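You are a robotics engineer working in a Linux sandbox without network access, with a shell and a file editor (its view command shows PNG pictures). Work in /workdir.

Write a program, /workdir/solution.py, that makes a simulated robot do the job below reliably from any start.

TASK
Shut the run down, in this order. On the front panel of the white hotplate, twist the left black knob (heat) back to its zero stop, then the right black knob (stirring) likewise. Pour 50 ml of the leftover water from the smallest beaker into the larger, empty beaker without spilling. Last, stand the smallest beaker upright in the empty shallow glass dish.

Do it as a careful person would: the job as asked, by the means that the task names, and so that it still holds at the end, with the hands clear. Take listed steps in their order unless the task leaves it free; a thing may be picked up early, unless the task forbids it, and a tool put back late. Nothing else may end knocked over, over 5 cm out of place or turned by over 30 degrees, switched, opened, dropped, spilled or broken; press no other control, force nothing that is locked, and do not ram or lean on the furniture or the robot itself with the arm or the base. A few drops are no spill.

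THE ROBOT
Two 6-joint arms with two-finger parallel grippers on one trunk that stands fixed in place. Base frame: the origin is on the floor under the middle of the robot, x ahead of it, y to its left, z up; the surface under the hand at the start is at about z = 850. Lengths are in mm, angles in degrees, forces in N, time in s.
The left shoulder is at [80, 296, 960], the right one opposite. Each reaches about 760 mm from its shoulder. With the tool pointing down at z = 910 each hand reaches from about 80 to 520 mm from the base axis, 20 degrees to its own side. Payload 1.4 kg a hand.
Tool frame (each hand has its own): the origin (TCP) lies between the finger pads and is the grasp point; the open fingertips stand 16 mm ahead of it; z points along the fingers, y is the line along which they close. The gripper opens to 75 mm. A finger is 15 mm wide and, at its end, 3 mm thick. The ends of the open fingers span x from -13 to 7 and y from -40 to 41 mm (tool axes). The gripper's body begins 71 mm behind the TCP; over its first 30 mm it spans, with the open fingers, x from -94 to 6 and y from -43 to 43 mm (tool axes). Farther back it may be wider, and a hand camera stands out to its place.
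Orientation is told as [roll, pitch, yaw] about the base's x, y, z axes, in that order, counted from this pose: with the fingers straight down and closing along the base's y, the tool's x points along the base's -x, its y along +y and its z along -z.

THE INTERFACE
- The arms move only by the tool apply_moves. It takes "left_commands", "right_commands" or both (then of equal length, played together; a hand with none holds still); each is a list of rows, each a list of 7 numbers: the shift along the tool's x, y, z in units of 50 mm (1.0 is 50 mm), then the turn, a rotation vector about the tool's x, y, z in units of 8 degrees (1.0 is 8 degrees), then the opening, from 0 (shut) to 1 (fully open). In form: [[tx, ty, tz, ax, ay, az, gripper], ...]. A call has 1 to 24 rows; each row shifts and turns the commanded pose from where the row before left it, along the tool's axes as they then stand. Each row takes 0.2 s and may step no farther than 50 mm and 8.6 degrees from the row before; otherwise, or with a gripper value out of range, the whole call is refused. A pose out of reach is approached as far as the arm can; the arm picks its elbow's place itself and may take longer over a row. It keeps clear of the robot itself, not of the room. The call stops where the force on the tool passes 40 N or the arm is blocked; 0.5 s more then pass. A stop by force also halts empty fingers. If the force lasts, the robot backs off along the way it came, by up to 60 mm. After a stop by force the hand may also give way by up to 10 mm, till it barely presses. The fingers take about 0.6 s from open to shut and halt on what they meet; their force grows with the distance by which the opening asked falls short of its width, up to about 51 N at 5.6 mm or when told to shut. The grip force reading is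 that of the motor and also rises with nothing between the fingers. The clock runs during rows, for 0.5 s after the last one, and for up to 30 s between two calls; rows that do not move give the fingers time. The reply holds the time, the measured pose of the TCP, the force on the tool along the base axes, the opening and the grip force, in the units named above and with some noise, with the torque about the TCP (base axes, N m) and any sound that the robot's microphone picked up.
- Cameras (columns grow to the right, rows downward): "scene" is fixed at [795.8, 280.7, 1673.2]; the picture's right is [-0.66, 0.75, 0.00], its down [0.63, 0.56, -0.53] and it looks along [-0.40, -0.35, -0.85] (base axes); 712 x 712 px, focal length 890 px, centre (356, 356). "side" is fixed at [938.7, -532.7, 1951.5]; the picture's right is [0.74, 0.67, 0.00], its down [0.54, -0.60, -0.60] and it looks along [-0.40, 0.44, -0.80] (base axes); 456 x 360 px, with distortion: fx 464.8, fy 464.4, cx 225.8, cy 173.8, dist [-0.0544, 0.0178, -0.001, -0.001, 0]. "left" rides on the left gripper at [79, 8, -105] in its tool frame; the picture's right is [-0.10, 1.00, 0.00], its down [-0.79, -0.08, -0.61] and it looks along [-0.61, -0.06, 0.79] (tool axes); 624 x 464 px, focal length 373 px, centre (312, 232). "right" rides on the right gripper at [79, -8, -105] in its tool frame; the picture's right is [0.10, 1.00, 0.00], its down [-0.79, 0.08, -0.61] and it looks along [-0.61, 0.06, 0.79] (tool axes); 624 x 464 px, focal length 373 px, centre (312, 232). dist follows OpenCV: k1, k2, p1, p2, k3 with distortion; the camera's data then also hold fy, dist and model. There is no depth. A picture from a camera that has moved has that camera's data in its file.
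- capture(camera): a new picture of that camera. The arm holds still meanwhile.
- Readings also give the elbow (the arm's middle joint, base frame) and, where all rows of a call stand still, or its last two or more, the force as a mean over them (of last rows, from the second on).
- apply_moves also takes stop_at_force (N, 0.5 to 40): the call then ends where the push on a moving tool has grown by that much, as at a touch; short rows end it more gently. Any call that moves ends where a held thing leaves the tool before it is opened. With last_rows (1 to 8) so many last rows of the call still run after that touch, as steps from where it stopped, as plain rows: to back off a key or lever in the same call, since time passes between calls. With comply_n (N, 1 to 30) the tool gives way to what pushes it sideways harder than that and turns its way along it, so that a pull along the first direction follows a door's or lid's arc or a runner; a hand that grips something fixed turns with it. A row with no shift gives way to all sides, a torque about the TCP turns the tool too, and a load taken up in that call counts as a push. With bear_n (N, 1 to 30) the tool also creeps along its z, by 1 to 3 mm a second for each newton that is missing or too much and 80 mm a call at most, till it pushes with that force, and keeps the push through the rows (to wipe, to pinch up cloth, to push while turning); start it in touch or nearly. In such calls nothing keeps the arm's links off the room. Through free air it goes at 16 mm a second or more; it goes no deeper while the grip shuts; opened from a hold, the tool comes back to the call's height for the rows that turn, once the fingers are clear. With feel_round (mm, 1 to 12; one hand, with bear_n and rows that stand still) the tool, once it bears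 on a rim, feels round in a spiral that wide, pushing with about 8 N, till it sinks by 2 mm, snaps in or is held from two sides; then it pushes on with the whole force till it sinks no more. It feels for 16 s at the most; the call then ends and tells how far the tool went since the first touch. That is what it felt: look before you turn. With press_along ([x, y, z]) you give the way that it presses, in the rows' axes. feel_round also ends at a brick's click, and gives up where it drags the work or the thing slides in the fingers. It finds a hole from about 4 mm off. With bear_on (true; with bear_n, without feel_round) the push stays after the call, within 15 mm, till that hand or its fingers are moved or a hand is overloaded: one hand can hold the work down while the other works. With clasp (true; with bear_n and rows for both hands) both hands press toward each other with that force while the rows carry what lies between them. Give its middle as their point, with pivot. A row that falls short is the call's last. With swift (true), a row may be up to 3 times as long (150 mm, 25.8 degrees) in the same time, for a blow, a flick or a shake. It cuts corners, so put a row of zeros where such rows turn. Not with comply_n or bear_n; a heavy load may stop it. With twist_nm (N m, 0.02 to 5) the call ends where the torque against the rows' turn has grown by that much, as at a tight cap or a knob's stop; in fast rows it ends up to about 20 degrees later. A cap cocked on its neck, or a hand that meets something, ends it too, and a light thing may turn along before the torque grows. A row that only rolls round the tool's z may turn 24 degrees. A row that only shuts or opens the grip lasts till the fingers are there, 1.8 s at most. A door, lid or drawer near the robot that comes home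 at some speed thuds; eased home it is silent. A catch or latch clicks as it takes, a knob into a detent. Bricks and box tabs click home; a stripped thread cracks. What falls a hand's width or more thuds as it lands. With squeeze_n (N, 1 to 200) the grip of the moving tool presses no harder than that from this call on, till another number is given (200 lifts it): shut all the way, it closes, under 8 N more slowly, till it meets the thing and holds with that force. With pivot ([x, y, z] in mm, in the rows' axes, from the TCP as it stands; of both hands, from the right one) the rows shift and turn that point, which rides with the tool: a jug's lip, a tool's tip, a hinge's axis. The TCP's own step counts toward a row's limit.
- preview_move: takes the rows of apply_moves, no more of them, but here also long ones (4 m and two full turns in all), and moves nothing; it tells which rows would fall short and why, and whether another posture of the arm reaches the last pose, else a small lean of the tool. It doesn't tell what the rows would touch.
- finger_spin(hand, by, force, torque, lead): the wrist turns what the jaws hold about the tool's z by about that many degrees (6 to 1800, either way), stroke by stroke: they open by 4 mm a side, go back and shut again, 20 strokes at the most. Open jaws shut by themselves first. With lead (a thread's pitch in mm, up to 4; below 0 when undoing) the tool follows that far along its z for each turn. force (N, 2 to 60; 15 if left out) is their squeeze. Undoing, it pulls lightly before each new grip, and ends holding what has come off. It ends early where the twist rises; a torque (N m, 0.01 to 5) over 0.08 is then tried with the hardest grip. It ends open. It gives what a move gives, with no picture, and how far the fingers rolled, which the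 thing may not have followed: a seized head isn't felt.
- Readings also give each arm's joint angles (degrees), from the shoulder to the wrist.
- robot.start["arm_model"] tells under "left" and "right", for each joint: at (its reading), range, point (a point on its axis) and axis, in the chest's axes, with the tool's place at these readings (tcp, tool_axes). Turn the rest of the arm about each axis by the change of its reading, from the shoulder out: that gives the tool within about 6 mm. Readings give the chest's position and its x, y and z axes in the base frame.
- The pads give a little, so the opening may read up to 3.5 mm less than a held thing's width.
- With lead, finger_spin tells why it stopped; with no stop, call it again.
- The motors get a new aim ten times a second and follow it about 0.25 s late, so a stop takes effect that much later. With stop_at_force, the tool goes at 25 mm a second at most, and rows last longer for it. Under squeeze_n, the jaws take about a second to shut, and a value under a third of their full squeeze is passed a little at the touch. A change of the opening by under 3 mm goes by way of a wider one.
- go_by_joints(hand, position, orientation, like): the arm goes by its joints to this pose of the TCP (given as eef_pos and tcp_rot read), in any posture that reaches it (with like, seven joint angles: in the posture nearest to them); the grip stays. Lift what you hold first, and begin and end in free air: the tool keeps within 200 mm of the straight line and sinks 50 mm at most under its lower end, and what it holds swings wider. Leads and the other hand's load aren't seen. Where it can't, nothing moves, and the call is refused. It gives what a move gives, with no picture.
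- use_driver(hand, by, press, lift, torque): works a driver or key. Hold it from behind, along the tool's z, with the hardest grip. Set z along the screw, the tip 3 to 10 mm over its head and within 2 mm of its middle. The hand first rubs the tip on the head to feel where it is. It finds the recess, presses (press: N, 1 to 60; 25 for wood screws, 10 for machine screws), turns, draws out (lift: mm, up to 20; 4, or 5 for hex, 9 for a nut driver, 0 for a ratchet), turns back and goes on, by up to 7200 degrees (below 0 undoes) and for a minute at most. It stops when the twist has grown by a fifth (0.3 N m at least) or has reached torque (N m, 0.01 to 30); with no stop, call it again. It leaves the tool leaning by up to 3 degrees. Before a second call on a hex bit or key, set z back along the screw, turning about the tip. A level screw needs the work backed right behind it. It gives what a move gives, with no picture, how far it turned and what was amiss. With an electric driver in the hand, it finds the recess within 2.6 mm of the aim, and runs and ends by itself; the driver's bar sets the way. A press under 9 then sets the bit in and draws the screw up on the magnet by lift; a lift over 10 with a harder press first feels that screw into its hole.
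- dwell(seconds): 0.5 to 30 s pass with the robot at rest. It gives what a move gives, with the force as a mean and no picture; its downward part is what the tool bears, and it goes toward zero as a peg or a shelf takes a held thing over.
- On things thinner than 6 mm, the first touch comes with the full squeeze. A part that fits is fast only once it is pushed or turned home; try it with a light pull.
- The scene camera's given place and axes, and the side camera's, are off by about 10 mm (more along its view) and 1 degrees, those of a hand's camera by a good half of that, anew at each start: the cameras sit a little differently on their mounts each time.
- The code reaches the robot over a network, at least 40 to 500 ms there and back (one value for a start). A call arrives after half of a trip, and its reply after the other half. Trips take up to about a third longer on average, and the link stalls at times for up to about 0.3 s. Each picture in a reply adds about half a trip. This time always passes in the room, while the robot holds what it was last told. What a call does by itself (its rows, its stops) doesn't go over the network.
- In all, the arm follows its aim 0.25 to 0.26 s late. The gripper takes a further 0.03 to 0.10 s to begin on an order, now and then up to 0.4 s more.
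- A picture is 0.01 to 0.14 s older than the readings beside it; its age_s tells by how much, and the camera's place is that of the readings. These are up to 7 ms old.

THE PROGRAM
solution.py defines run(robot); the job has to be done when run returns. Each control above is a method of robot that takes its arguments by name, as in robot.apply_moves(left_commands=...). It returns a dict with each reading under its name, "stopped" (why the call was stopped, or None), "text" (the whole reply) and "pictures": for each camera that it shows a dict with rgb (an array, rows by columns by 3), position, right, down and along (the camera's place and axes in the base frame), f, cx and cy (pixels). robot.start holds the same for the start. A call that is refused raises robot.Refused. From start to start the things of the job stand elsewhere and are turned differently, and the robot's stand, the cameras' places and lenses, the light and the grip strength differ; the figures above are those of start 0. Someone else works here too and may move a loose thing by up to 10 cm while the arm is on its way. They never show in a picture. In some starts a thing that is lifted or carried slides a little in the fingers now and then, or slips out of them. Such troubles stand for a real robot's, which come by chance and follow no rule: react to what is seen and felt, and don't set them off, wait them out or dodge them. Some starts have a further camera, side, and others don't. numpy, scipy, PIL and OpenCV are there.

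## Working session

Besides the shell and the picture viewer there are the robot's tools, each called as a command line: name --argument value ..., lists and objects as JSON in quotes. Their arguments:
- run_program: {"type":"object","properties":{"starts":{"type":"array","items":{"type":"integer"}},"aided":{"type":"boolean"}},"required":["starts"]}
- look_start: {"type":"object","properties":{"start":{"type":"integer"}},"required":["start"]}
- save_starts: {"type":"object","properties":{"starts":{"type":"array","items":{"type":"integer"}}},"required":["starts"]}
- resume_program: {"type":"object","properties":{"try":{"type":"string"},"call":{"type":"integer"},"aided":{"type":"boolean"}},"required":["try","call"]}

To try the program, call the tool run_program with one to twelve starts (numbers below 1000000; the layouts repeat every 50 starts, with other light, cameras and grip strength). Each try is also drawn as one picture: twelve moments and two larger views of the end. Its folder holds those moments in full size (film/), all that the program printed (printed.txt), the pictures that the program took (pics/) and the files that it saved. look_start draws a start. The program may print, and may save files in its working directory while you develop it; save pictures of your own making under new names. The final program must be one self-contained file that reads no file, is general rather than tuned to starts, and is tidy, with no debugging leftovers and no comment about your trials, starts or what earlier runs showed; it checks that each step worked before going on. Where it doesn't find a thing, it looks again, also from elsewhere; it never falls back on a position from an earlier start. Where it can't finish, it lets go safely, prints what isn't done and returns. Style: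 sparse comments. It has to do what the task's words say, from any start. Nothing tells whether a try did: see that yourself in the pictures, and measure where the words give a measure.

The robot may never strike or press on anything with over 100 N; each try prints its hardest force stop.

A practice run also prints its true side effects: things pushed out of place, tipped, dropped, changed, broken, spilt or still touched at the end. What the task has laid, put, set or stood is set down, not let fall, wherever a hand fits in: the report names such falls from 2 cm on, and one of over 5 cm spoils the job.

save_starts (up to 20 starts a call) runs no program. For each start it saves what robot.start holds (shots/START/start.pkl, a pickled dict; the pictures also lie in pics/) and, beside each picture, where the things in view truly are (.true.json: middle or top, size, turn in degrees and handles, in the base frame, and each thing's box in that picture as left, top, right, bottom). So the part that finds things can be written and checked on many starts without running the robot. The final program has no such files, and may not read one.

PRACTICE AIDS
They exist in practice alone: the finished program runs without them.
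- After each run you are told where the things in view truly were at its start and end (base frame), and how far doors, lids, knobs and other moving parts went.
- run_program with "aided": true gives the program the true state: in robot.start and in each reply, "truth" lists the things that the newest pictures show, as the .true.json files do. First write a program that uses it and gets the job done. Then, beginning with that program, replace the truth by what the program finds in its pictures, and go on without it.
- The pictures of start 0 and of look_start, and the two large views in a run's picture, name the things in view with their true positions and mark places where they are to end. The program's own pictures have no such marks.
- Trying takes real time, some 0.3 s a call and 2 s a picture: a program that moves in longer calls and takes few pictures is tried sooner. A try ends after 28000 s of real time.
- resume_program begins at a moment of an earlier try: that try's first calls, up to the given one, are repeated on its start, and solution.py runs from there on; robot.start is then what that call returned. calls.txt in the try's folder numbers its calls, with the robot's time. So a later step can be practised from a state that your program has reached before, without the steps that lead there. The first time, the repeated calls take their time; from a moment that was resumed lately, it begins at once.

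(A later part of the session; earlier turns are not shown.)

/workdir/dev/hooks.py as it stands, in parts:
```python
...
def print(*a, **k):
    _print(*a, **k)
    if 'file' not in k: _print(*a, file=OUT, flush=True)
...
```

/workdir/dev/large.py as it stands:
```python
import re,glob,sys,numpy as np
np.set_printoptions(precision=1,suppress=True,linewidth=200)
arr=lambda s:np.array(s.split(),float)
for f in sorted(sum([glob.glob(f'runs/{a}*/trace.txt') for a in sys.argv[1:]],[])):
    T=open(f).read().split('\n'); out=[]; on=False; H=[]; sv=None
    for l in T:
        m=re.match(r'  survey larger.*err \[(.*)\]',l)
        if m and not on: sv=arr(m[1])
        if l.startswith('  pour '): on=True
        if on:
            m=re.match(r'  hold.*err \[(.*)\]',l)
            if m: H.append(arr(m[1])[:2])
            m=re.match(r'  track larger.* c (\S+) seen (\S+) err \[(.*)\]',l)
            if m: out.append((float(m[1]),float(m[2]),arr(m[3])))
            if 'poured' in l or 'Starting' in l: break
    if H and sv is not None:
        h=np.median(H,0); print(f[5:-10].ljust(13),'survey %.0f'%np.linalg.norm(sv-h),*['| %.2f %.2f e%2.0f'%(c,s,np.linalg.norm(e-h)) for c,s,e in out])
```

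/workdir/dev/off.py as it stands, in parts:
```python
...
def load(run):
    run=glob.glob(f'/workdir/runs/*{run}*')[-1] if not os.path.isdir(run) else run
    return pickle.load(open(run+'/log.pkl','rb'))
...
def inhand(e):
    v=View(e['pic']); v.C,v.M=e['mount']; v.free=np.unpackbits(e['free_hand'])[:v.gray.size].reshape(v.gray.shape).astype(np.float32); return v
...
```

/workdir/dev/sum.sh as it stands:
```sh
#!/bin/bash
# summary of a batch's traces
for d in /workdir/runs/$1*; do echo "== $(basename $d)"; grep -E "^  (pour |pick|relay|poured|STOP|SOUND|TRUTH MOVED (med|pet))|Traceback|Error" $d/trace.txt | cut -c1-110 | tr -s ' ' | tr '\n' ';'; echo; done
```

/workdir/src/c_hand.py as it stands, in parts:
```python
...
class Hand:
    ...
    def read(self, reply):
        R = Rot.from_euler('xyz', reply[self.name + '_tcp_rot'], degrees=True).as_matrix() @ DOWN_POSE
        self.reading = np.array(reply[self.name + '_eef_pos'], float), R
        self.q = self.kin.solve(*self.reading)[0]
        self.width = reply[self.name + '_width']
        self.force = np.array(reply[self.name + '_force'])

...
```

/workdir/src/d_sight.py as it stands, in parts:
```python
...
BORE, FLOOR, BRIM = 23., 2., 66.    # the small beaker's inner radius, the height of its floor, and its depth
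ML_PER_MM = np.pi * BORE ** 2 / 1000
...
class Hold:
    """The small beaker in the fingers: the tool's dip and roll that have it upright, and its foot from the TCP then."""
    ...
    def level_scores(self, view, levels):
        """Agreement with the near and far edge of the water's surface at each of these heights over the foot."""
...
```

```bash
cd /workdir && bash dev/sum.sh 022; python dev/large.py 022; grep -n -A40 "poured" runs/022_start64/trace.txt | tail -75 | cut -c1-200
```

```text
== 022_start120
 pick 110.13 right Hold(32.0,0,[ 6. 0. -47.]) 36.61; pour right 59.54 45; poured 28.21 0.36; poured 51.25 1.61;
== 022_start55
 pick 118.83 right Hold(36.0,0,[ 6. 0. -40.]) 31.72; pour right 34.45 55; poured 28.03 0.00; poured 49.34 -0.45;
== 022_start58
 pick 62.08 left Hold(41.0,0,[ 6. 0. -40.]) -20.92; relay 65.73 [615. 50.] -24.25; pick 102.33 right Hold(36.0,0,[ 6. 0. -40.]) 32.09; pour right 52.24 45; poured 27.68 0.12; poured 50.87 0.59; relay 58.88 [ 490. -150.] 19.23; pick 108.00 left Hold(41.0,0,[ 6. 0. -40.]) -46.09;
== 022_start64
 pick 130.65 right Hold(41.0,0,[ 6. 0. -40.]) 26.05; pour right 39.35 55; poured 29.21 0.61; poured 50.19 0.93;
== 022_start69
 pick 111.41 right Hold(36.0,0,[ 6. 0. -40.]) 38.69; pour right 24.15 45; poured 26.86 -0.24; poured 50.77 0.23;
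== 022_start79
 pick 114.89 right Hold(32.0,0,[ 6. 0. -47.]) 9.32; TRUTH MOVED medium beaker [565.0, -127.0, 898.0] [508.0, -92.0, 898.0] call 119; pick 122.11 left Hold(36.0,0,[ 6. 0. -40.]) -26.94; pour left -12.56 55; poured 27.13 -0.12; poured 49.56 -0.27;
022_start120  survey 6 | 0.57 0.60 e 4 | 0.58 0.59 e 5 | 0.65 0.73 e 4 | 0.69 0.66 e 5 | 0.53 0.58 e 2
022_start55   survey 5 | 0.54 0.62 e 2 | 0.58 0.64 e 3 | 0.69 0.78 e 3 | 0.70 0.70 e 3 | 0.57 0.66 e 2
022_start58   survey 4 | 0.56 0.47 e 1 | 0.40 0.51 e 1 | 0.57 0.64 e 3 | 0.64 0.55 e 3 | 0.47 0.50 e 2
022_start64   survey 3 | 0.62 0.63 e 3 | 0.57 0.66 e 2 | 0.64 0.75 e 3 | 0.61 0.61 e 2 | 0.48 0.68 e 2
022_start69   survey 3 | 0.53 0.54 e 1 | 0.54 0.55 e 6 | 0.67 0.69 e 2 | 0.73 0.61 e 3 | 0.53 0.57 e 2
022_start79   survey 3 | 0.36 0.50 e 6 | 0.32 0.51 e 0 | 0.61 0.64 e 4 | 0.65 0.69 e 4 | 0.31 0.60 e 6
286:  poured 29.21 0.61
287-      c154 t296.5 right rows 15 p [ 623.3 -253.  1003.5] qerr [-0.1 -0.5  1.  -0.4 -0.3 -0.1] bias [ 0.1  0.7 -0.2  0.1  0.1  0.1] way [ 1  1 -1  1  1 -1] F [-11.7  -2.7  -5.5] w 51.9
288-  tilt 38.32 38.46
289-[60] c155 t296 look right sure True score 75 jump [-0.4 -1.2  0.5] [-0.1  0.1 -0.1] tcp [ 622.9 -254.5 1003.9]
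290-  hold Hold(41.1,0,[  4.9  -2.  -39.5]) 0.45 centre [ 628.2 -255.7 1000. ] tilt 38.53 err [8.2 3.3 0. ] true tilt 39
291-  track larger beaker [ 627.5 -205. ] c 0.72 seen 0.80 err [6.5 3. ] TARGET
292-      c156 t300.8 right rows 10 p [ 623.3 -249.4  990.8] qerr [ 0.1  0.3  0.1  0.3  0.2 -0. ] bias [ 0.   0.5  0.1 -0.1  0.   0.1] way [ 1  1  1 -1  1 -1] F [1.1 0.4 0.9] w 51.9
293-  tilt 74.03 73.68
294-[61] c158 t304 look right sure True score 49 jump [ 1.  -0.5  0.3] [-0.1  0.1  0.1] tcp [ 624.1 -249.6  990.6]
295-  hold Hold(41.1,0,[  2.9  -1.5 -40.1]) 0.44 centre [ 627.6 -253.6  988.9] tilt 73.83 err [6.6 2.4 0.9] true tilt 75
296-  track larger beaker [ 625.5 -206.5] c 0.63 seen 0.59 err [4.5 1.5] 
297-      c159 t310.1 right rows 21 p [ 627.7 -290.9  980.7] qerr [-0.3  0.5 -0.3  0.3 -0.6 -0.2] bias [0.1 0.6 0.2 0.1 0.1 0.1] way [-1  1  1 -1 -1  1] F [1.7 0.  1.7] w 51.6
298-  tilt 0 0.54
299-[62] c161 t314 look right sure True score 51 jump [ 0.2  1.3 -0.3] [0.2 0.1 0.1] tcp [ 627.6 -289.8  980.1]
300-  hold Hold(41.1,0,[  5.4  -1.5 -39.2]) 0.36 centre [ 632.7 -287.5  976.4] tilt 0.29 err [8.7 2.5 0.4] true tilt 2
301-  track larger beaker [ 627.5 -207. ] c 0.50 seen 0.63 err [6.5 1. ] 
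302-  level [(16.6, 0.7), (22.8, 0.19)]
303:  poured 50.19 0.93
304-[63] scene
305-  watch larger beaker False [19.5 13. ] 0.33 0.67 0.08
306-  watch dish True [10.5 -2. ] 0.24 None 1.00
307-      c163 t319.8 right rows 11 p [ 514.7 -201.7  968.2] qerr [ 0.  -0.7  0.1  0.5  0.1 -0.2] bias [-0.1  0.8  0.1  0.2 -0.1 -0. ] way [ 1 -1  1 -1  1  1] F [ 5.7 -0.4  0. ] w 51.9
308-[64] scene
309-  watch larger beaker False [16.   8.5] 0.63 0.67 0.56
310-  watch dish True [11. -2.] 0.21 None 1.00
311-      c165 t323.2 right rows 8 p [463.2 -97.6 961.3] qerr [-0.  -0.1  0.3 -0.5  0.3 -0.1] bias [-0.   0.5  0.1  0.4 -0.1 -0.1] way [ 1 -1  1 -1  1  1] F [ 2.8  0.9 -0.8] w 51.9
312-[65] scene
313-  watch larger beaker False [16.   8.5] 0.67 0.67 1.00
314-  watch dish True [11.5 12.5] 0.25 None 0.52
315-      c167 t326.4 right rows 8 p [425.2  13.4 951.8] qerr [-0.2  0.1 -0.2  0.1 -0.2 -0.1] bias [-0.1  0.5  0.2  0.1  0.  -0.1] way [ 1  1 -1  1  1  1] F [-3.6 -4.6 -2.2] w 51.9
316-[66] scene
317-  watch larger beaker False [16.   8.5] 0.67 0.67 1.00
318-  watch dish True [12.5  6. ] 0.27 None 0.30
319-      c169 t329.6 right rows 7 p [457.2  87.6 951.1] qerr [-0.   0.2 -0.1  0.2  0.   0.2] bias [-0.1  0.5  0.1  0.2 -0.1 -0.2] way [ 1  1 -1  1  1  1] F [-3.4 -4.4 -2.1] w 51.6
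320-[67] c170 t330 look right sure True score 60 jump [-0.8 -1.  -2.1] [-0.7 -0.2 -0.3] tcp [456.9  86.1 948.1]
321-  refit Hold(41.1,0,[  3.9  -0.5 -39.5]) 0.31 Hold(38.1,2,[  2.9   0.  -38.5]) 0.40
322-  refit Hold(41.1,0,[  3.9  -0.5 -39.5]) 0.31 Hold(41.1,3,[  6.4   0.  -39.7]) 0.39
323-  hold Hold(41.1,0,[  3.9  -0.5 -39.5]) 0.31 centre [460.1  88.4 944.2] tilt 0.75 err [7.1 3.4 0.2] true tilt 2
324-  track dish [520. 146.] c 0.49 seen 0.74 err [6. 2.] TARGET
325-[68] scene
326-  watch larger beaker False [16.   8.5] 0.67 0.67 1.00
327-  watch dish True [11.5  5.5] 0.28 None 0.39
328-      c172 t334.4 right rows 8 p [516.8 144.7 934.9] qerr [-0.   0.5 -0.2  0.3  0.2 -0.3] bias [-0.1  0.6  0.1  0.3 -0.  -0.1] way [-1  1  1 -1 -1  1] F [-4.7 -3.7  0.7] w 51.6
329-[69] c173 t334 look right sure True score 51 jump [-2.2  1.1 -1.1] [-0.2 -0.   0.2] tcp [514.2 146.2 933.6]
330-  refit Hold(41.1,0,[  3.9   0.5 -39.5]) 0.27 Hold(39.1,2,[  3.4   0.  -38.5]) 0.39
331-  refit Hold(41.1,0,[  3.9   0.5 -39.5]) 0.27 Hold(41.1,3,[  5.4  -0.5 -39.8]) 0.39
332-  hold Hold(41.1,0,[  3.9   0.5 -39.5]) 0.27 centre [516.7 149.3 929.7] tilt 0.60 err [ 6.7  4.3 -0.3] true tilt 2
333-  track dish [518.5 144.5] c 0.40 seen 0.44 err [4.5 0.5] TARGET
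334-[70] scene
335-  watch larger beaker False [16.   8.5] 0.67 0.67 1.00
336-  watch dish True [12.  4.] 0.24 None 0.54
337-      c175 t338.3 right rows 3 p [516.1 142.3 927.1] qerr [-0.  -0.3 -0.   0.3  0.1  0. ] bias [-0.1  0.8  0.   0.4  0.  -0.2] way [-1  1  1 -1 -1 -1] F [-8.1 -8.3 -3.1] w 51.6
338-      c176 t339.6 right rows 2 p [516.1 140.1 929. ] qerr [ 0.  -0.3  0.8 -1.  -0.2  0.2] bias [-0.1  0.7  0.   0.5  0.1 -0.2] way [-1 -1  1  1  1 -1] F [-3.2 -2.6 -2.3] w 51.6
339-      c177 t343.0 right rows 12 p [517.9 141.3 896.6] qerr [ 0.2 -0.   1.1 -0.9  0.1 -0. ] bias [-0.1  0.6  0.4  0.  -0.  -0.1] way [-1  1  1 -1 -1  1] F [-0.9  0.   0.8] w 51.6
340-  down [ 1.9 -0.1  3.1] [-0.9  0.   0.8]
341-      c178 t345.0 right rows 5 p [519.  144.1 894. ] qerr [-0.   0.3  0.5  0.5 -0.1 -0.1] bias [-0.1  0.6  0.4  0.  -0.  -0.1] way [ 1  1  1 -1  1  1] F [-1.  -1.1  1.4] w 51.6
342-  down [2.9 2.7 0.6] [-1.  -1.1  1.4]
343-      c179 t346.1 right rows 1 p [520.  145.3 893.8] qerr [-0.  -0.1 -0.1  0.6 -0.  -0. ] bias [-0.1  0.6  0.4  0.  -0.  -0.1] way [ 1  1  1 -1  1  1] F [-2.6 -2.1  2.8] w 51.6
--
350:Done, with about 50 ml poured.
351-      c184 t355.6 right rows 6 p [463.3  86.5 992.9] qerr [ 0.1 -0.6 -0.3  0.2  0.2  0.2] bias [-0.1 -0.2  0.6 -0.4 -0.1 -0.2] way [ 1 -1 -1  1 -1 -1] F [ 0.5 -0.6 -1.8] w 74.8
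352-      c185 t360.2 right rows 16 p [ 320.3 -300.4 1065.8] qerr [0.1 0.  0.1 0.  0.1 0.3] bias [-0.1 -0.4  0.4 -0.3 -0.  -0.2] way [-1 -1 -1  1 -1 -1] F [-0.1 -1.8 -1.5] w 74.8
```

run_program --starts '[201,202,203,206,207,210,211,212,213,215]' --aided true

```text
start 201: the program ran to its end; ended at 268 s after 163 calls; force stops 0; side effects: none; picture: runs/023_start201/film.png
truly, at the start (base frame, mm): heat knob middle [714.0, 138.0, 922.0], turned to 90.0 degrees (shut 0.0, open 280.0); stirring speed knob middle [714.0, 92.0, 922.0], turned to 90.0 degrees (shut 0.0, open 280.0); small beaker middle [572.0, -84.0, 886.0], turned 124.0 degrees; medium beaker middle [612.0, -279.0, 898.0], turned 41.0 degrees; petri dish middle [467.0, 102.0, 857.0], turned 118.0 degrees
truly, at the end (base frame, mm): heat knob middle [714.0, 138.0, 922.0], turned to 0.0 degrees (shut 0.0, open 280.0); stirring speed knob middle [714.0, 92.0, 922.0], turned to 0.1 degrees (shut 0.0, open 280.0); small beaker middle [466.0, 101.0, 890.0], turned 149.0 degrees; medium beaker middle [612.0, -279.0, 898.0], turned 41.0 degrees; petri dish middle [468.0, 103.0, 857.0], turned 118.0 degrees
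truly, parts that move: heat knob turns from 0 (shut) to 280 (open) degrees: 90 at the start, -0 to 90 on the way, 0 at the end; stirring speed knob turns from 0 (shut) to 280 (open) degrees: 90 at the start, -0 to 90 on the way, 0.1 at the end; boss head clamp slides from -40 (shut) to 60 (open) mm: -20 at the start, -20 to -20 on the way, -20 at the end; clamp thumb screw turns from 0 (shut) to 180 (open) degrees: 0 at the start, 0 to 0 on the way, 0 at the end
Done, with about 47 ml poured.

start 202: the program ran to its end; ended at 271 s after 140 calls; force stops 0; side effects: none; picture: runs/023_start202/film.png
truly, at the start (base frame, mm): heat knob middle [614.0, 188.0, 922.0], turned to 90.0 degrees (shut 0.0, open 280.0); stirring speed knob middle [614.0, 142.0, 922.0], turned to 90.0 degrees (shut 0.0, open 280.0); small beaker middle [445.0, -19.0, 886.0], turned 65.0 degrees; medium beaker middle [494.0, -251.0, 898.0], turned -166.0 degrees; petri dish middle [464.0, 204.0, 857.0], turned 38.0 degrees; red crocodile clip middle [571.0, -471.0, 855.0], turned 0.0 degrees; purge tube connector middle [682.0, 165.0, 1019.0], turned -90.0 degrees; hotplate stirrer middle [708.0, 165.0, 1051.0], turned -90.0 degrees; purge tube middle [715.0, 212.0, 1036.0]; cell stand middle [750.0, 168.0, 953.0], turned -90.0 degrees; vent tube connector middle [748.0, 202.0, 1004.0], turned -90.0 degrees; vent tube middle [752.0, 248.0, 1028.0]; glass cell middle [761.0, 158.0, 988.0], turned -90.0 degrees; cell cap middle [748.0, 165.0, 1024.0], turned -90.0 degrees; rinse beaker middle [802.0, 300.0, 895.0], turned -108.0 degrees; paper strip middle [748.0, -318.0, 850.0], its own corners [[718.0, -46.0, 850.0], [719.0, -590.0, 850.0], [777.0, -590.0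, 850.0], [776.0, -46.0, 850.0]], 100% lying open
truly, at the end (base frame, mm): heat knob middle [614.0, 188.0, 922.0], turned to 0.0 degrees (shut 0.0, open 280.0); stirring speed knob middle [614.0, 142.0, 922.0], turned to -0.0 degrees (shut 0.0, open 280.0); small beaker middle [465.0, 204.0, 890.0], turned 88.0 degrees; medium beaker middle [494.0, -251.0, 898.0], turned -166.0 degrees; petri dish middle [467.0, 207.0, 857.0], turned 38.0 degrees; purge tube connector middle [682.0, 165.0, 1019.0], turned -90.0 degrees; purge tube middle [715.0, 212.0, 1036.0]; vent tube connector middle [748.0, 202.0, 1004.0], turned -90.0 degrees; cell cap middle [748.0, 165.0, 1024.0], turned -90.0 degrees; hotplate stirrer middle [708.0, 165.0, 1051.0], turned -90.0 degrees; vent tube middle [752.0, 248.0, 1028.0]; glass cell middle [761.0, 158.0, 988.0], turned -90.0 degrees; cell stand middle [750.0, 168.0, 953.0], turned -90.0 degrees
truly, parts that move: heat knob turns from 0 (shut) to 280 (open) degrees: 90 at the start, -0 to 90 on the way, 0 at the end; stirring speed knob turns from 0 (shut) to 280 (open) degrees: 90 at the start, -0 to 90 on the way, -0 at the end; boss head clamp slides from -40 (shut) to 60 (open) mm: -20 at the start, -20 to -20 on the way, -20 at the end; clamp thumb screw turns from 0 (shut) to 180 (open) degrees: 0 at the start, 0 to 0 on the way, 0 at the end
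Done, with about 51 ml poured.

start 203: the program ran to its end; ended at 269 s after 141 calls; force stops 0; side effects: none; picture: runs/023_start203/film.png
truly, at the start (base frame, mm): heat knob middle [614.0, 188.0, 922.0], turned to 90.0 degrees (shut 0.0, open 280.0); stirring speed knob middle [614.0, 142.0, 922.0], turned to 90.0 degrees (shut 0.0, open 280.0); small beaker middle [406.0, -36.0, 886.0], turned -168.0 degrees; medium beaker middle [455.0, -207.0, 898.0], turned -131.0 degrees; petri dish middle [418.0, 245.0, 857.0], turned -23.0 degrees; red crocodile clip middle [571.0, -471.0, 855.0], turned 0.0 degrees; purge tube connector middle [682.0, 165.0, 1019.0], turned -90.0 degrees; hotplate stirrer middle [708.0, 165.0, 1051.0], turned -90.0 degrees; purge tube middle [715.0, 212.0, 1036.0]; cell stand middle [750.0, 168.0, 953.0], turned -90.0 degrees; glass cell middle [761.0, 158.0, 988.0], turned -90.0 degrees; cell cap middle [748.0, 165.0, 1024.0], turned -90.0 degrees; rinse beaker middle [802.0, 300.0, 895.0], turned -108.0 degrees; paper strip middle [748.0, -318.0, 850.0], its own corners [[718.0, -46.0, 850.0], [719.0, -590.0, 850.0], [777.0, -590.0, 850.0], [776.0, -46.0, 850.0]], 100% lying open
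truly, at the end (base frame, mm): heat knob middle [614.0, 188.0, 922.0], turned to 0.0 degrees (shut 0.0, open 280.0); stirring speed knob middle [614.0, 142.0, 922.0], turned to -0.0 degrees (shut 0.0, open 280.0); small beaker middle [416.0, 244.0, 890.0], turned -129.0 degrees; medium beaker middle [455.0, -207.0, 898.0], turned -131.0 degrees; petri dish middle [419.0, 246.0, 857.0], turned -23.0 degrees; red crocodile clip middle [571.0, -471.0, 855.0], turned 0.0 degrees; purge tube connector middle [682.0, 165.0, 1019.0], turned -90.0 degrees; purge tube middle [715.0, 212.0, 1036.0]; vent tube connector middle [748.0, 202.0, 1004.0], turned -90.0 degrees; hotplate stirrer middle [708.0, 165.0, 1051.0], turned -90.0 degrees; cell cap middle [748.0, 165.0, 1024.0], turned -90.0 degrees; vent tube middle [752.0, 248.0, 1028.0]; glass cell middle [761.0, 158.0, 988.0], turned -90.0 degrees
truly, parts that move: heat knob turns from 0 (shut) to 280 (open) degrees: 90 at the start, -0 to 90 on the way, 0 at the end; stirring speed knob turns from 0 (shut) to 280 (open) degrees: 90 at the start, -0 to 90 on the way, -0 at the end; boss head clamp slides from -40 (shut) to 60 (open) mm: -20 at the start, -20 to -20 on the way, -20 at the end; clamp thumb screw turns from 0 (shut) to 180 (open) degrees: 0 at the start, 0 to 0 on the way, 0 at the end
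Done, with about 50 ml poured.

start 206: the program ran to its end; ended at 348 s after 191 calls; force stops 0; side effects: none; picture: runs/023_start206/film.png
truly, at the start (base frame, mm): heat knob middle [714.0, 188.0, 922.0], turned to 90.0 degrees (shut 0.0, open 280.0); stirring speed knob middle [714.0, 142.0, 922.0], turned to 90.0 degrees (shut 0.0, open 280.0); small beaker middle [530.0, -64.0, 886.0], turned -139.0 degrees; medium beaker middle [594.0, -173.0, 898.0], turned 58.0 degrees; petri dish middle [459.0, 72.0, 857.0], turned 62.0 degrees; red crocodile clip middle [671.0, -471.0, 855.0], turned 0.0 degrees; purge tube connector middle [782.0, 165.0, 1019.0], turned -90.0 degrees; hotplate stirrer middle [808.0, 165.0, 1051.0], turned -90.0 degrees
truly, at the end (base frame, mm): heat knob middle [714.0, 188.0, 922.0], turned to 0.0 degrees (shut 0.0, open 280.0); stirring speed knob middle [714.0, 142.0, 922.0], turned to -0.0 degrees (shut 0.0, open 280.0); small beaker middle [459.0, 68.0, 890.0], turned -121.0 degrees; medium beaker middle [594.0, -173.0, 898.0], turned 58.0 degrees; petri dish middle [461.0, 73.0, 857.0], turned 62.0 degrees; red crocodile clip middle [671.0, -471.0, 855.0], turned 0.0 degrees
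truly, parts that move: heat knob turns from 0 (shut) to 280 (open) degrees: 90 at the start, -0 to 90 on the way, 0 at the end; stirring speed knob turns from 0 (shut) to 280 (open) degrees: 90 at the start, -0 to 90 on the way, -0 at the end; boss head clamp slides from -40 (shut) to 60 (open) mm: -20 at the start, -20 to -20 on the way, -20 at the end; clamp thumb screw turns from 0 (shut) to 180 (open) degrees: 0 at the start, 0 to 0 on the way, 0 at the end
Starting the step over: the beaker has slid in the fingers.
Done, with about 48 ml poured.

start 207: the program ran to its end; ended at 321 s after 148 calls; force stops 0; side effects: none; picture: runs/023_start207/film.png
truly, at the start (base frame, mm): heat knob middle [664.0, 188.0, 922.0], turned to 90.0 degrees (shut 0.0, open 280.0); stirring speed knob middle [664.0, 142.0, 922.0], turned to 90.0 degrees (shut 0.0, open 280.0); small beaker middle [480.0, -76.0, 886.0], turned 96.0 degrees; medium beaker middle [512.0, -248.0, 898.0], turned 108.0 degrees; petri dish middle [535.0, 172.0, 857.0], turned 27.0 degrees; red crocodile clip middle [621.0, -471.0, 855.0], turned 0.0 degrees; purge tube connector middle [732.0, 165.0, 1019.0], turned -90.0 degrees; hotplate stirrer middle [758.0, 165.0, 1051.0], turned -90.0 degrees; purge tube middle [765.0, 212.0, 1036.0]; cell stand middle [800.0, 168.0, 953.0], turned -90.0 degrees; vent tube connector middle [798.0, 202.0, 1004.0], turned -90.0 degrees; vent tube middle [802.0, 248.0, 1028.0]; glass cell middle [811.0, 158.0, 988.0], turned -90.0 degrees; cell cap middle [798.0, 165.0, 1024.0], turned -90.0 degrees
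truly, at the end (base frame, mm): heat knob middle [664.0, 188.0, 922.0], turned to 0.0 degrees (shut 0.0, open 280.0); stirring speed knob middle [664.0, 142.0, 922.0], turned to -0.0 degrees (shut 0.0, open 280.0); small beaker middle [535.0, 169.0, 890.0], turned 112.0 degrees; medium beaker middle [512.0, -248.0, 898.0], turned 108.0 degrees; petri dish middle [535.0, 172.0, 857.0], turned 26.0 degrees; red crocodile clip middle [621.0, -471.0, 855.0], turned 0.0 degrees; purge tube connector middle [732.0, 165.0, 1019.0], turned -90.0 degrees
truly, parts that move: heat knob turns from 0 (shut) to 280 (open) degrees: 90 at the start, -0 to 90 on the way, 0 at the end; stirring speed knob turns from 0 (shut) to 280 (open) degrees: 90 at the start, -0 to 90 on the way, -0 at the end; boss head clamp slides from -40 (shut) to 60 (open) mm: -20 at the start, -20 to -20 on the way, -20 at the end; clamp thumb screw turns from 0 (shut) to 180 (open) degrees: 0 at the start, 0 to 0 on the way, 0 at the end
Done, with about 50 ml poured.

start 210: the program ran to its end; ended at 237 s after 142 calls; force stops 0; side effects: none; picture: runs/023_start210/film.png
truly, at the start (base frame, mm): heat knob middle [614.0, 188.0, 922.0], turned to 90.0 degrees (shut 0.0, open 280.0); stirring speed knob middle [614.0, 142.0, 922.0], turned to 90.0 degrees (shut 0.0, open 280.0); small beaker middle [466.0, -24.0, 886.0], turned -156.0 degrees; medium beaker middle [450.0, -207.0, 898.0], turned 125.0 degrees; petri dish middle [524.0, 192.0, 857.0], turned -97.0 degrees; red crocodile clip middle [571.0, -471.0, 855.0], turned 0.0 degrees; purge tube connector middle [682.0, 165.0, 1019.0], turned -90.0 degrees; hotplate stirrer middle [708.0, 165.0, 1051.0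], turned -90.0 degrees; purge tube middle [715.0, 212.0, 1036.0]; cell stand middle [750.0, 168.0, 953.0], turned -90.0 degrees; glass cell middle [761.0, 158.0, 988.0], turned -90.0 degrees; cell cap middle [748.0, 165.0, 1024.0], turned -90.0 degrees; rinse beaker middle [802.0, 300.0, 895.0], turned -108.0 degrees; paper strip middle [748.0, -318.0, 850.0], its own corners [[718.0, -46.0, 850.0], [719.0, -590.0, 850.0], [777.0, -590.0, 850.0], [776.0, -46.0, 850.0]], 100% lying open
truly, at the end (base frame, mm): heat knob middle [614.0, 188.0, 922.0], turned to 0.0 degrees (shut 0.0, open 280.0); stirring speed knob middle [614.0, 142.0, 922.0], turned to -0.0 degrees (shut 0.0, open 280.0); small beaker middle [527.0, 194.0, 890.0], turned -144.0 degrees; medium beaker middle [450.0, -207.0, 898.0], turned 125.0 degrees; petri dish middle [525.0, 193.0, 857.0], turned -97.0 degrees; red crocodile clip middle [571.0, -471.0, 855.0], turned 0.0 degrees; purge tube connector middle [682.0, 165.0, 1019.0], turned -90.0 degrees; purge tube middle [715.0, 212.0, 1036.0]; hotplate stirrer middle [708.0, 165.0, 1051.0], turned -90.0 degrees; vent tube connector middle [748.0, 202.0, 1004.0], turned -90.0 degrees; cell cap middle [748.0, 165.0, 1024.0], turned -90.0 degrees
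truly, parts that move: heat knob turns from 0 (shut) to 280 (open) degrees: 90 at the start, -0 to 90 on the way, 0 at the end; stirring speed knob turns from 0 (shut) to 280 (open) degrees: 90 at the start, -0 to 90 on the way, -0 at the end; boss head clamp slides from -40 (shut) to 60 (open) mm: -20 at the start, -20 to -20 on the way, -20 at the end; clamp thumb screw turns from 0 (shut) to 180 (open) degrees: 0 at the start, 0 to 0 on the way, 0 at the end
Done, with about 47 ml poured.

start 211: the program ran to its end; ended at 252 s after 159 calls; force stops 0; side effects: none; picture: runs/023_start211/film.png
truly, at the start (base frame, mm): heat knob middle [664.0, 138.0, 922.0], turned to 90.0 degrees (shut 0.0, open 280.0); stirring speed knob middle [664.0, 92.0, 922.0], turned to 90.0 degrees (shut 0.0, open 280.0); small beaker middle [527.0, 32.0, 886.0], turned 8.0 degrees; medium beaker middle [536.0, -228.0, 898.0], turned 105.0 degrees; petri dish middle [477.0, -80.0, 857.0], turned -85.0 degrees; purge tube connector middle [732.0, 115.0, 1019.0], turned -90.0 degrees; hotplate stirrer middle [758.0, 115.0, 1051.0], turned -90.0 degrees; paper strip middle [798.0, -368.0, 850.0], its own corners [[768.0, -96.0, 850.0], [769.0, -640.0, 850.0], [827.0, -640.0, 850.0], [826.0, -96.0, 850.0]], 100% lying open; purge tube middle [765.0, 162.0, 1036.0]; cell stand middle [800.0, 118.0, 953.0], turned -90.0 degrees; glass cell middle [811.0, 108.0, 988.0], turned -90.0 degrees; vent tube middle [802.0, 198.0, 1028.0]; cell cap middle [798.0, 115.0, 1024.0], turned -90.0 degrees
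truly, at the end (base frame, mm): heat knob middle [664.0, 138.0, 922.0], turned to 0.0 degrees (shut 0.0, open 280.0); stirring speed knob middle [664.0, 92.0, 922.0], turned to -0.0 degrees (shut 0.0, open 280.0); small beaker middle [475.0, -80.0, 890.0], turned 40.0 degrees; medium beaker middle [536.0, -228.0, 898.0], turned 104.0 degrees; petri dish middle [478.0, -80.0, 857.0], turned -85.0 degrees; purge tube connector middle [732.0, 115.0, 1019.0], turned -90.0 degrees; purge tube middle [765.0, 162.0, 1036.0]
truly, parts that move: heat knob turns from 0 (shut) to 280 (open) degrees: 90 at the start, -0 to 90 on the way, 0 at the end; stirring speed knob turns from 0 (shut) to 280 (open) degrees: 90 at the start, -0 to 90 on the way, -0 at the end; boss head clamp slides from -40 (shut) to 60 (open) mm: -20 at the start, -20 to -20 on the way, -20 at the end; clamp thumb screw turns from 0 (shut) to 180 (open) degrees: 0 at the start, 0 to 0 on the way, 0 at the end
Done, with about 50 ml poured.

start 212: the program ran to its end; ended at 246 s after 154 calls; force stops 0; side effects: none; picture: runs/023_start212/film.png
truly, at the start (base frame, mm): heat knob middle [664.0, 238.0, 922.0], turned to 90.0 degrees (shut 0.0, open 280.0); stirring speed knob middle [664.0, 192.0, 922.0], turned to 90.0 degrees (shut 0.0, open 280.0); small beaker middle [590.0, 171.0, 886.0], turned 39.0 degrees; medium beaker middle [481.0, -78.0, 898.0], turned -64.0 degrees; petri dish middle [418.0, 180.0, 857.0], turned -175.0 degrees; red crocodile clip middle [621.0, -421.0, 855.0], turned 0.0 degrees; purge tube connector middle [732.0, 215.0, 1019.0], turned -90.0 degrees; hotplate stirrer middle [758.0, 215.0, 1051.0], turned -90.0 degrees; purge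 tube middle [765.0, 262.0, 1036.0]; paper strip middle [798.0, -268.0, 850.0], its own corners [[768.0, 4.0, 850.0], [769.0, -540.0, 850.0], [827.0, -540.0, 850.0], [826.0, 4.0, 850.0]], 100% lying open; cell stand middle [800.0, 218.0, 953.0], turned -90.0 degrees; glass cell middle [811.0, 208.0, 988.0], turned -90.0 degrees; cell cap middle [798.0, 215.0, 1024.0], turned -90.0 degrees
truly, at the end (base frame, mm): heat knob middle [664.0, 238.0, 922.0], turned to 0.0 degrees (shut 0.0, open 280.0); stirring speed knob middle [664.0, 192.0, 922.0], turned to -0.0 degrees (shut 0.0, open 280.0); small beaker middle [416.0, 182.0, 890.0], turned -6.0 degrees; medium beaker middle [481.0, -78.0, 898.0], turned -64.0 degrees; petri dish middle [418.0, 180.0, 857.0], turned -175.0 degrees; red crocodile clip middle [621.0, -421.0, 855.0], turned 0.0 degrees; purge tube connector middle [732.0, 215.0, 1019.0], turned -90.0 degrees
truly, parts that move: heat knob turns from 0 (shut) to 280 (open) degrees: 90 at the start, -0 to 90 on the way, 0 at the end; stirring speed knob turns from 0 (shut) to 280 (open) degrees: 90 at the start, -0 to 90 on the way, -0 at the end; clamp thumb screw turns from 0 (shut) to 180 (open) degrees: 0 at the start, 0 to 0 on the way, 0 at the end; boss head clamp slides from -40 (shut) to 60 (open) mm: -20 at the start, -20 to -20 on the way, -20 at the end
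Done, with about 46 ml poured.

start 213: the program ran to its end; ended at 284 s after 154 calls; force stops 0; side effects: none; picture: runs/023_start213/film.png
truly, at the start (base frame, mm): heat knob middle [664.0, 138.0, 922.0], turned to 90.0 degrees (shut 0.0, open 280.0); stirring speed knob middle [664.0, 92.0, 922.0], turned to 90.0 degrees (shut 0.0, open 280.0); small beaker middle [556.0, -86.0, 886.0], turned -24.0 degrees; medium beaker middle [599.0, -244.0, 898.0], turned 159.0 degrees; petri dish middle [398.0, 67.0, 857.0], turned 117.0 degrees; red crocodile clip middle [621.0, -521.0, 855.0], turned 0.0 degrees; purge tube connector middle [732.0, 115.0, 1019.0], turned -90.0 degrees; hotplate stirrer middle [758.0, 115.0, 1051.0], turned -90.0 degrees; paper strip middle [798.0, -368.0, 850.0], its own corners [[768.0, -96.0, 850.0], [769.0, -640.0, 850.0], [827.0, -640.0, 850.0], [826.0, -96.0, 850.0]], 100% lying open; purge tube middle [765.0, 162.0, 1036.0]; cell stand middle [800.0, 118.0, 953.0], turned -90.0 degrees; glass cell middle [811.0, 108.0, 988.0], turned -90.0 degrees; vent tube middle [802.0, 198.0, 1028.0]; cell cap middle [798.0, 115.0, 1024.0], turned -90.0 degrees
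truly, at the end (base frame, mm): heat knob middle [664.0, 138.0, 922.0], turned to 0.0 degrees (shut 0.0, open 280.0); stirring speed knob middle [664.0, 92.0, 922.0], turned to -0.0 degrees (shut 0.0, open 280.0); small beaker middle [397.0, 66.0, 890.0], turned -4.0 degrees; medium beaker middle [599.0, -244.0, 898.0], turned 159.0 degrees; petri dish middle [398.0, 68.0, 857.0], turned 117.0 degrees; purge tube connector middle [732.0, 115.0, 1019.0], turned -90.0 degrees
truly, parts that move: heat knob turns from 0 (shut) to 280 (open) degrees: 90 at the start, -0 to 90 on the way, 0 at the end; stirring speed knob turns from 0 (shut) to 280 (open) degrees: 90 at the start, -0 to 90 on the way, -0 at the end; boss head clamp slides from -40 (shut) to 60 (open) mm: -20 at the start, -20 to -20 on the way, -20 at the end; clamp thumb screw turns from 0 (shut) to 180 (open) degrees: 0 at the start, 0 to 0 on the way, 0 at the end
Done, with about 53 ml poured.

start 215: the program ran to its end; ended at 283 s after 137 calls; force stops 0; side effects: none; picture: runs/023_start215/film.png
truly, at the start (base frame, mm): heat knob middle [714.0, 238.0, 922.0], turned to 90.0 degrees (shut 0.0, open 280.0); stirring speed knob middle [714.0, 192.0, 922.0], turned to 90.0 degrees (shut 0.0, open 280.0); small beaker middle [579.0, 17.0, 886.0], turned -78.0 degrees; medium beaker middle [513.0, -96.0, 898.0], turned -96.0 degrees; petri dish middle [463.0, 194.0, 857.0], turned 32.0 degrees; purge tube connector middle [782.0, 215.0, 1019.0], turned -90.0 degrees; hotplate stirrer middle [808.0, 215.0, 1051.0], turned -90.0 degrees; purge tube middle [815.0, 262.0, 1036.0]
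truly, at the end (base frame, mm): heat knob middle [714.0, 238.0, 922.0], turned to 0.1 degrees (shut 0.0, open 280.0); stirring speed knob middle [714.0, 192.0, 922.0], turned to 0.0 degrees (shut 0.0, open 280.0); small beaker middle [460.0, 196.0, 890.0], turned -65.0 degrees; medium beaker middle [513.0, -96.0, 898.0], turned -96.0 degrees; petri dish middle [464.0, 194.0, 857.0], turned 32.0 degrees; red crocodile clip middle [671.0, -421.0, 855.0], turned 0.0 degrees
truly, parts that move: heat knob turns from 0 (shut) to 280 (open) degrees: 90 at the start, -0 to 90 on the way, 0.1 at the end; stirring speed knob turns from 0 (shut) to 280 (open) degrees: 90 at the start, -0 to 90 on the way, 0 at the end; boss head clamp slides from -40 (shut) to 60 (open) mm: -20 at the start, -20 to -20 on the way, -20 at the end; clamp thumb screw turns from 0 (shut) to 180 (open) degrees: 0 at the start, 0 to 0 on the way, 0 at the end
Done, with about 48 ml poured.
```

```bash
cd /workdir && bash dev/sum.sh 023; python dev/large.py 023; grep -H -E "level|poured|tilt [0-9]" runs/023_start21[023]/trace.txt runs/023_start201/trace.txt | grep -v hold | cut -c10-140
```

```text
== 023_start201
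 pick 134.15 right Hold(41.0,0,[ 6. 0. -40.]) 23.80; pour right 42.57 45; poured 29.01 0.61; poured 47.29 -0.90;
== 023_start202
 pick 135.18 right Hold(41.0,0,[ 6. 0. -40.]) 36.11; pour right 26.13 45; poured 36.86 4.47; poured 51.29 5.10; TRUTH MOVED petri dish [464.0, 204.0, 857.0] [467.0, 207.0, 857.0] call 134;
== 023_start203
 pick 117.54 right Hold(36.0,0,[ 6. 0. -40.]) 36.63; pour right 22.86 45; poured 28.01 0.00; poured 49.99 0.00;
== 023_start206
 pick 134.15 right Hold(41.0,0,[ 6. 0. -40.]) 26.88; pour right 53.29 45; relay 71.64 [ 565. -325.] -2.82; pick 134.15 right Hold(41.0,0,[ 6. 0. -40.]) -2.96; pour right 53.29 45; poured 30.63 1.71; poured 48.31 0.63;
== 023_start207
 pick 121.50 right Hold(36.0,0,[ 6. 0. -40.]) 27.31; pour right 26.37 45; poured 33.01 2.67; poured 50.09 2.68;
== 023_start210
 pick 118.95 right Hold(32.0,0,[ 6. 0. -47.]) 33.65; pour right 23.43 45; poured 30.42 1.45; poured 47.26 -0.03;
== 023_start211
 pick 131.35 right Hold(41.0,0,[ 6. 0. -40.]) -4.30; pour right 28.63 45; poured 28.67 0.60; poured 49.88 0.61;
== 023_start212
 pick 122.68 left Hold(41.0,0,[ 6. 0. -40.]) 26.55; pour left -11.23 55; poured 28.65 0.72; poured 46.08 -1.37;
== 023_start213
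 pick 134.15 right Hold(41.0,0,[ 6. 0. -40.]) 22.68; pour right 45.22 45; poured 31.52 1.96; poured 45.91 -0.29; poured 53.41 1.65;
== 023_start215
 pick 120.97 left Hold(36.0,0,[ 6. 0. -40.]) -28.76; pour left -31.21 63; poured 28.56 0.72; poured 48.13 -0.18;
023_start201  survey 4 | 0.65 0.66 e 5 | 0.60 0.63 e 3 | 0.70 0.65 e 2 | 0.70 0.60 e 2 | 0.58 0.63 e 3
023_start202  survey 4 | 0.56 0.71 e 3 | 0.54 0.68 e 5 | 0.68 0.71 e 5 | 0.67 0.58 e 4 | 0.62 0.72 e 2
023_start203  survey 2 | 0.53 0.53 e 1 | 0.51 0.56 e 1 | 0.58 0.69 e 2 | 0.56 0.61 e 3 | 0.53 0.54 e 0
023_start206  survey 4
023_start207  survey 2 | 0.46 0.61 e 2 | 0.52 0.57 e 2 | 0.58 0.73 e 4 | 0.65 0.60 e 3 | 0.49 0.58 e 1
023_start210  survey 1 | 0.47 0.42 e 2 | 0.48 0.49 e 9 | 0.58 0.65 e 1 | 0.67 0.64 e 1 | 0.46 0.43 e 4
023_start211  survey 3 | 0.62 0.59 e 3 | 0.59 0.58 e 3 | 0.68 0.64 e 3 | 0.62 0.58 e 4 | 0.59 0.59 e 3
023_start212  survey 3 | 0.45 0.59 e 3 | 0.33 0.64 e 3 | 0.62 0.80 e 3 | 0.68 0.73 e 5 | 0.44 0.69 e 2
023_start213  survey 3 | 0.48 0.73 e 4 | 0.50 0.66 e 3 | 0.58 0.68 e 3 | 0.66 0.56 e 2 | 0.55 0.68 e 4
023_start215  survey 1 | 0.44 0.52 e 1 | 0.20 0.55 e 2 | 0.42 0.72 e 2 | 0.51 0.66 e 2 | 0.35 0.60 e 2
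start210/trace.txt:  level [(68.2, 0.86), (54.5, 0.03), (57.5, -0.04), (99.2, -0.1)]
start210/trace.txt:  tilt 37.30 37.12
start210/trace.txt:  tilt 62.03 61.75
start210/trace.txt:  tilt 0 0.35
start210/trace.txt:  level [(37.8, 0.85), (31.8, 0.44)]
start210/trace.txt:  poured 30.42 1.45
start210/trace.txt:  tilt 37.30 37.47
start210/trace.txt:  tilt 72.26 72.12
start210/trace.txt:  tilt 0 0.38
start210/trace.txt:  level [(21.0, 0.84), (12.5, 0.35)]
start210/trace.txt:  poured 47.26 -0.03
start210/trace.txt:Done, with about 47 ml poured.
start212/trace.txt:  level [(67.0, 0.88), (62.8, 0.21), (50.0, 0.02), (88.5, 0.0)]
start212/trace.txt:  tilt 38.15 37.95
start212/trace.txt:  tilt 62.63 62.26
start212/trace.txt:  tilt 0 0.67
start212/trace.txt:  level [(38.3, 0.79), (28.8, 0.54), (43.8, 0.3)]
start212/trace.txt:  poured 28.65 0.72
start212/trace.txt:  tilt 38.15 38.13
start212/trace.txt:  tilt 73.75 73.56
start212/trace.txt:  tilt 0 0.30
start212/trace.txt:  level [(20.9, 0.73)]
start212/trace.txt:  poured 46.08 -1.37
start212/trace.txt:Done, with about 46 ml poured.
start213/trace.txt:  level [(67.0, 0.78), (52.8, -0.22), (50.0, -0.27), (77.2, -0.49)]
start213/trace.txt:  tilt 38.15 38.08
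start213/trace.txt:  tilt 62.63 62.43
start213/trace.txt:  tilt 0 0.44
start213/trace.txt:  level [(35.5, 0.69), (45.2, 0.07), (26.7, 0.06)]
start213/trace.txt:  poured 31.52 1.96
start213/trace.txt:  tilt 38.15 38.07
start213/trace.txt:  tilt 72.52 72.37
start213/trace.txt:  tilt 0 0.64
start213/trace.txt:  level [(21.1, 0.7)]
start213/trace.txt:  poured 45.91 -0.29
start213/trace.txt:  tilt 38.15 38.06
start213/trace.txt:  tilt 74.77 74.94
start213/trace.txt:  tilt 0 0.32
start213/trace.txt:  level [(13.6, 0.68), (22.3, 0.17)]
start213/trace.txt:  poured 53.41 1.65
start213/trace.txt:Done, with about 53 ml poured.
start201/trace.txt:  level [(67.2, 0.76), (50.0, -0.34), (55.0, -0.39), (99.8, -0.43)]
start201/trace.txt:  tilt 37.99 38.13
start201/trace.txt:  tilt 62.51 62.36
start201/trace.txt:  tilt 0 0.27
start201/trace.txt:  level [(38.2, 0.73), (28.0, 0.14)]
start201/trace.txt:  poured 29.01 0.61
start201/trace.txt:  tilt 37.99 38.04
start201/trace.txt:  tilt 73.72 73.46
start201/trace.txt:  tilt 0 0.56
start201/trace.txt:  level [(20.0, 0.82), (11.5, 0.42)]
start201/trace.txt:  poured 47.29 -0.90
start201/trace.txt:Done, with about 47 ml poured.
```

```bash
cd /workdir && cat dev/off.py; ls dev
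```

```text
import pickle,glob,sys,time,os
for f in sorted(glob.glob('/workdir/src/*.py')): exec(open(f).read())
np.set_printoptions(precision=1,suppress=True,linewidth=200)
def load(run):
    run=glob.glob(f'/workdir/runs/*{run}*')[-1] if not os.path.isdir(run) else run
    return pickle.load(open(run+'/log.pkl','rb'))
def mkview(e):
    v=View(e['pic']); v.C,v.M,v.tool=e['C'],e['M'],e['tool']; v.width=e['width']; v.sure=e['sure']
    v.free=np.unpackbits(e['free'])[:v.gray.size].reshape(v.gray.shape).astype(np.float32); v.cam=e['cam']; v.mount=e['mount']
    return v
NAMES={'small':'small beaker','large':'medium beaker','dish':'petri dish'}
def show(ims,cols=3,path='/workdir/dev/v.png'):
    H=max(i.shape[0] for i in ims); W=max(i.shape[1] for i in ims); out=[]
    for im in ims:
        if im.ndim==2: im=np.dstack([im]*3)
        c=np.zeros((H,W,3),np.uint8); c[:im.shape[0],:im.shape[1]]=np.clip(im,0,255); out.append(c)
    while len(out)%cols: out.append(np.zeros_like(out[0]))
    cv2.imwrite(path,np.vstack([np.hstack(out[i:i+cols]) for i in range(0,len(out),cols)])[:,:,::-1])
def crop(v,P,size=420,gamma=1.5,marks=(),pad=1.25):
    uv=v.project(np.array(P).reshape(-1,3)); c=(uv.min(0)+uv.max(0))/2; r=max((uv.max(0)-uv.min(0)).max()/2*pad,10); k=size/2/r
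    A=np.array([[-k,0,size/2+k*c[0]],[0,-k,size/2+k*c[1]]])
    im=cv2.warpAffine(v.rgb,A,(size,size),flags=cv2.INTER_CUBIC); im=(255*(im/255.)**(1/gamma)).astype(np.uint8)
    for Q,col in marks:
        for u in v.project(np.array(Q).reshape(-1,3)): cv2.circle(im,tuple(np.round((A@np.r_[u,1])*16).astype(int)),14,col,-1,cv2.LINE_AA,4)
    return im
def inhand(e):
    v=View(e['pic']); v.C,v.M=e['mount']; v.free=np.unpackbits(e['free_hand'])[:v.gray.size].reshape(v.gray.shape).astype(np.float32); return v
def note(*a): pass
arm0.py
c.png
cal.pkl
crop.py
e2.py
e3.py
e4.py
ed.py
g1.py
g2.py
g3.py
g4.py
h1.py
h10.py
h2.py
h3.py
h4.py
h5.py
h6.py
h7.py
h8.py
h9.py
hooks.py
kin.py
large.py
ml.py
ml2.py
mont.py
mont0.png
mont12.png
mont24.png
mont36.png
off.py
p1.py
p2.py
p3.py
p4.py
p5.py
plan.py
plan2.py
plan3.py
plan4.py
plan5.py
plan6.py
q1.py
s1.py
site.py
sp.py
sum.sh
t1.py
t2.py
t3.py
t4.py
t5.py
t5b.py
t6.py
t7.py
t8.py
tab.py
v.png
vis0.py
x1.py
x2.py
x3.py
x4.py
x5.py
x6.py
x7.py
z.py
```

```bash
cd /workdir && cat > dev/gn.py <<'E'
exec(open('dev/off.py').read())
def upright(run):
    L=pickle.load(open(run+'/log.pkl','rb'))['log']; out=[]; group=0; was=False
    for i,e in enumerate(L):
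        if 'refit' not in e: continue
        H=Hold(e['refit'][0],e['refit'][1],e['refit'][2])
        tilt=np.degrees(np.arccos((e['tool'][1]@H.axes)[2,2]))
        if tilt>50: group+=1
        if tilt<6: out.append((group,i,e,H))
    return out
def level(e,H,lo,hi):
    v=inhand(e); v.in_hand=v; v.tool=e['tool']
    lv=np.arange(lo,hi,0.25)/ML_PER_MM+FLOOR; sc=H.level_scores(v,lv)
    return (lv[sc.argmax()]-FLOOR)*ML_PER_MM, sc.max()
if __name__=='__main__':
  for run in sorted(sum([glob.glob(f'runs/{a}*') for a in sys.argv[1:]],[])):
    U=upright(run); s=''; g0=-1
    for g,i,e,H in U:
        lo,hi=[(55,80),(28,46),(10,26),(8,24),(8,24)][g]
        ml,sc=level(e,H,lo,hi)
        if g!=g0: s+=' |'; g0=g
        s+=f' {ml:.1f}'
    print(run[5:].ljust(13),s)
E
python dev/gn.py 021 022 023
```

```text
021_start9     | 67.2 67.0 66.5 | 29.5 | 18.0 16.8 16.0 18.5 18.0
022_start120   | 67.8 67.5 67.2 | 39.0 | 16.0 17.5 22.0
022_start55    | 68.2 68.0 69.0 | 40.2 | 18.8 17.2 17.2
022_start58    | 67.0 67.0 67.8 68.2 67.2 | 40.2 | 17.0 17.2 17.5 19.0 17.2
022_start64    | 67.8 67.0 66.5 | 37.5 | 16.5 17.5 17.8
022_start69    | 67.8 68.8 67.5 | 41.2 | 17.2 17.5 18.2
022_start79    | 67.8 67.2 67.8 | 40.5 | 18.0 19.5 19.5
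023_start201   | 67.2 66.8 67.5 | 38.2 | 19.8 20.0 20.2
023_start202   | 67.5 68.0 67.8 | 31.0 | 16.5 18.0 17.8
023_start203   | 68.2 67.5 67.5 | 39.5 | 17.5 17.5 18.8
023_start206   | 67.2 67.0 63.5 67.0 66.2 67.0 | 36.0 | 18.0 18.0 17.5
023_start207   | 69.0 70.2 68.5 | 35.2 | 18.5 19.0 19.0
023_start210   | 67.8 68.8 68.0 | 37.8 | 21.0 20.8 20.0
023_start211   | 67.5 66.8 67.0 | 38.5 | 17.2 17.2 18.2
023_start212   | 67.2 67.0 67.0 | 38.5 | 21.0 19.5 20.2
023_start213   | 67.8 67.0 67.0 | 35.5 | 21.2 | 13.7 15.5 14.5
023_start215   | 66.8 67.8 67.2 | 39.0 | 19.5 18.2 18.0
```

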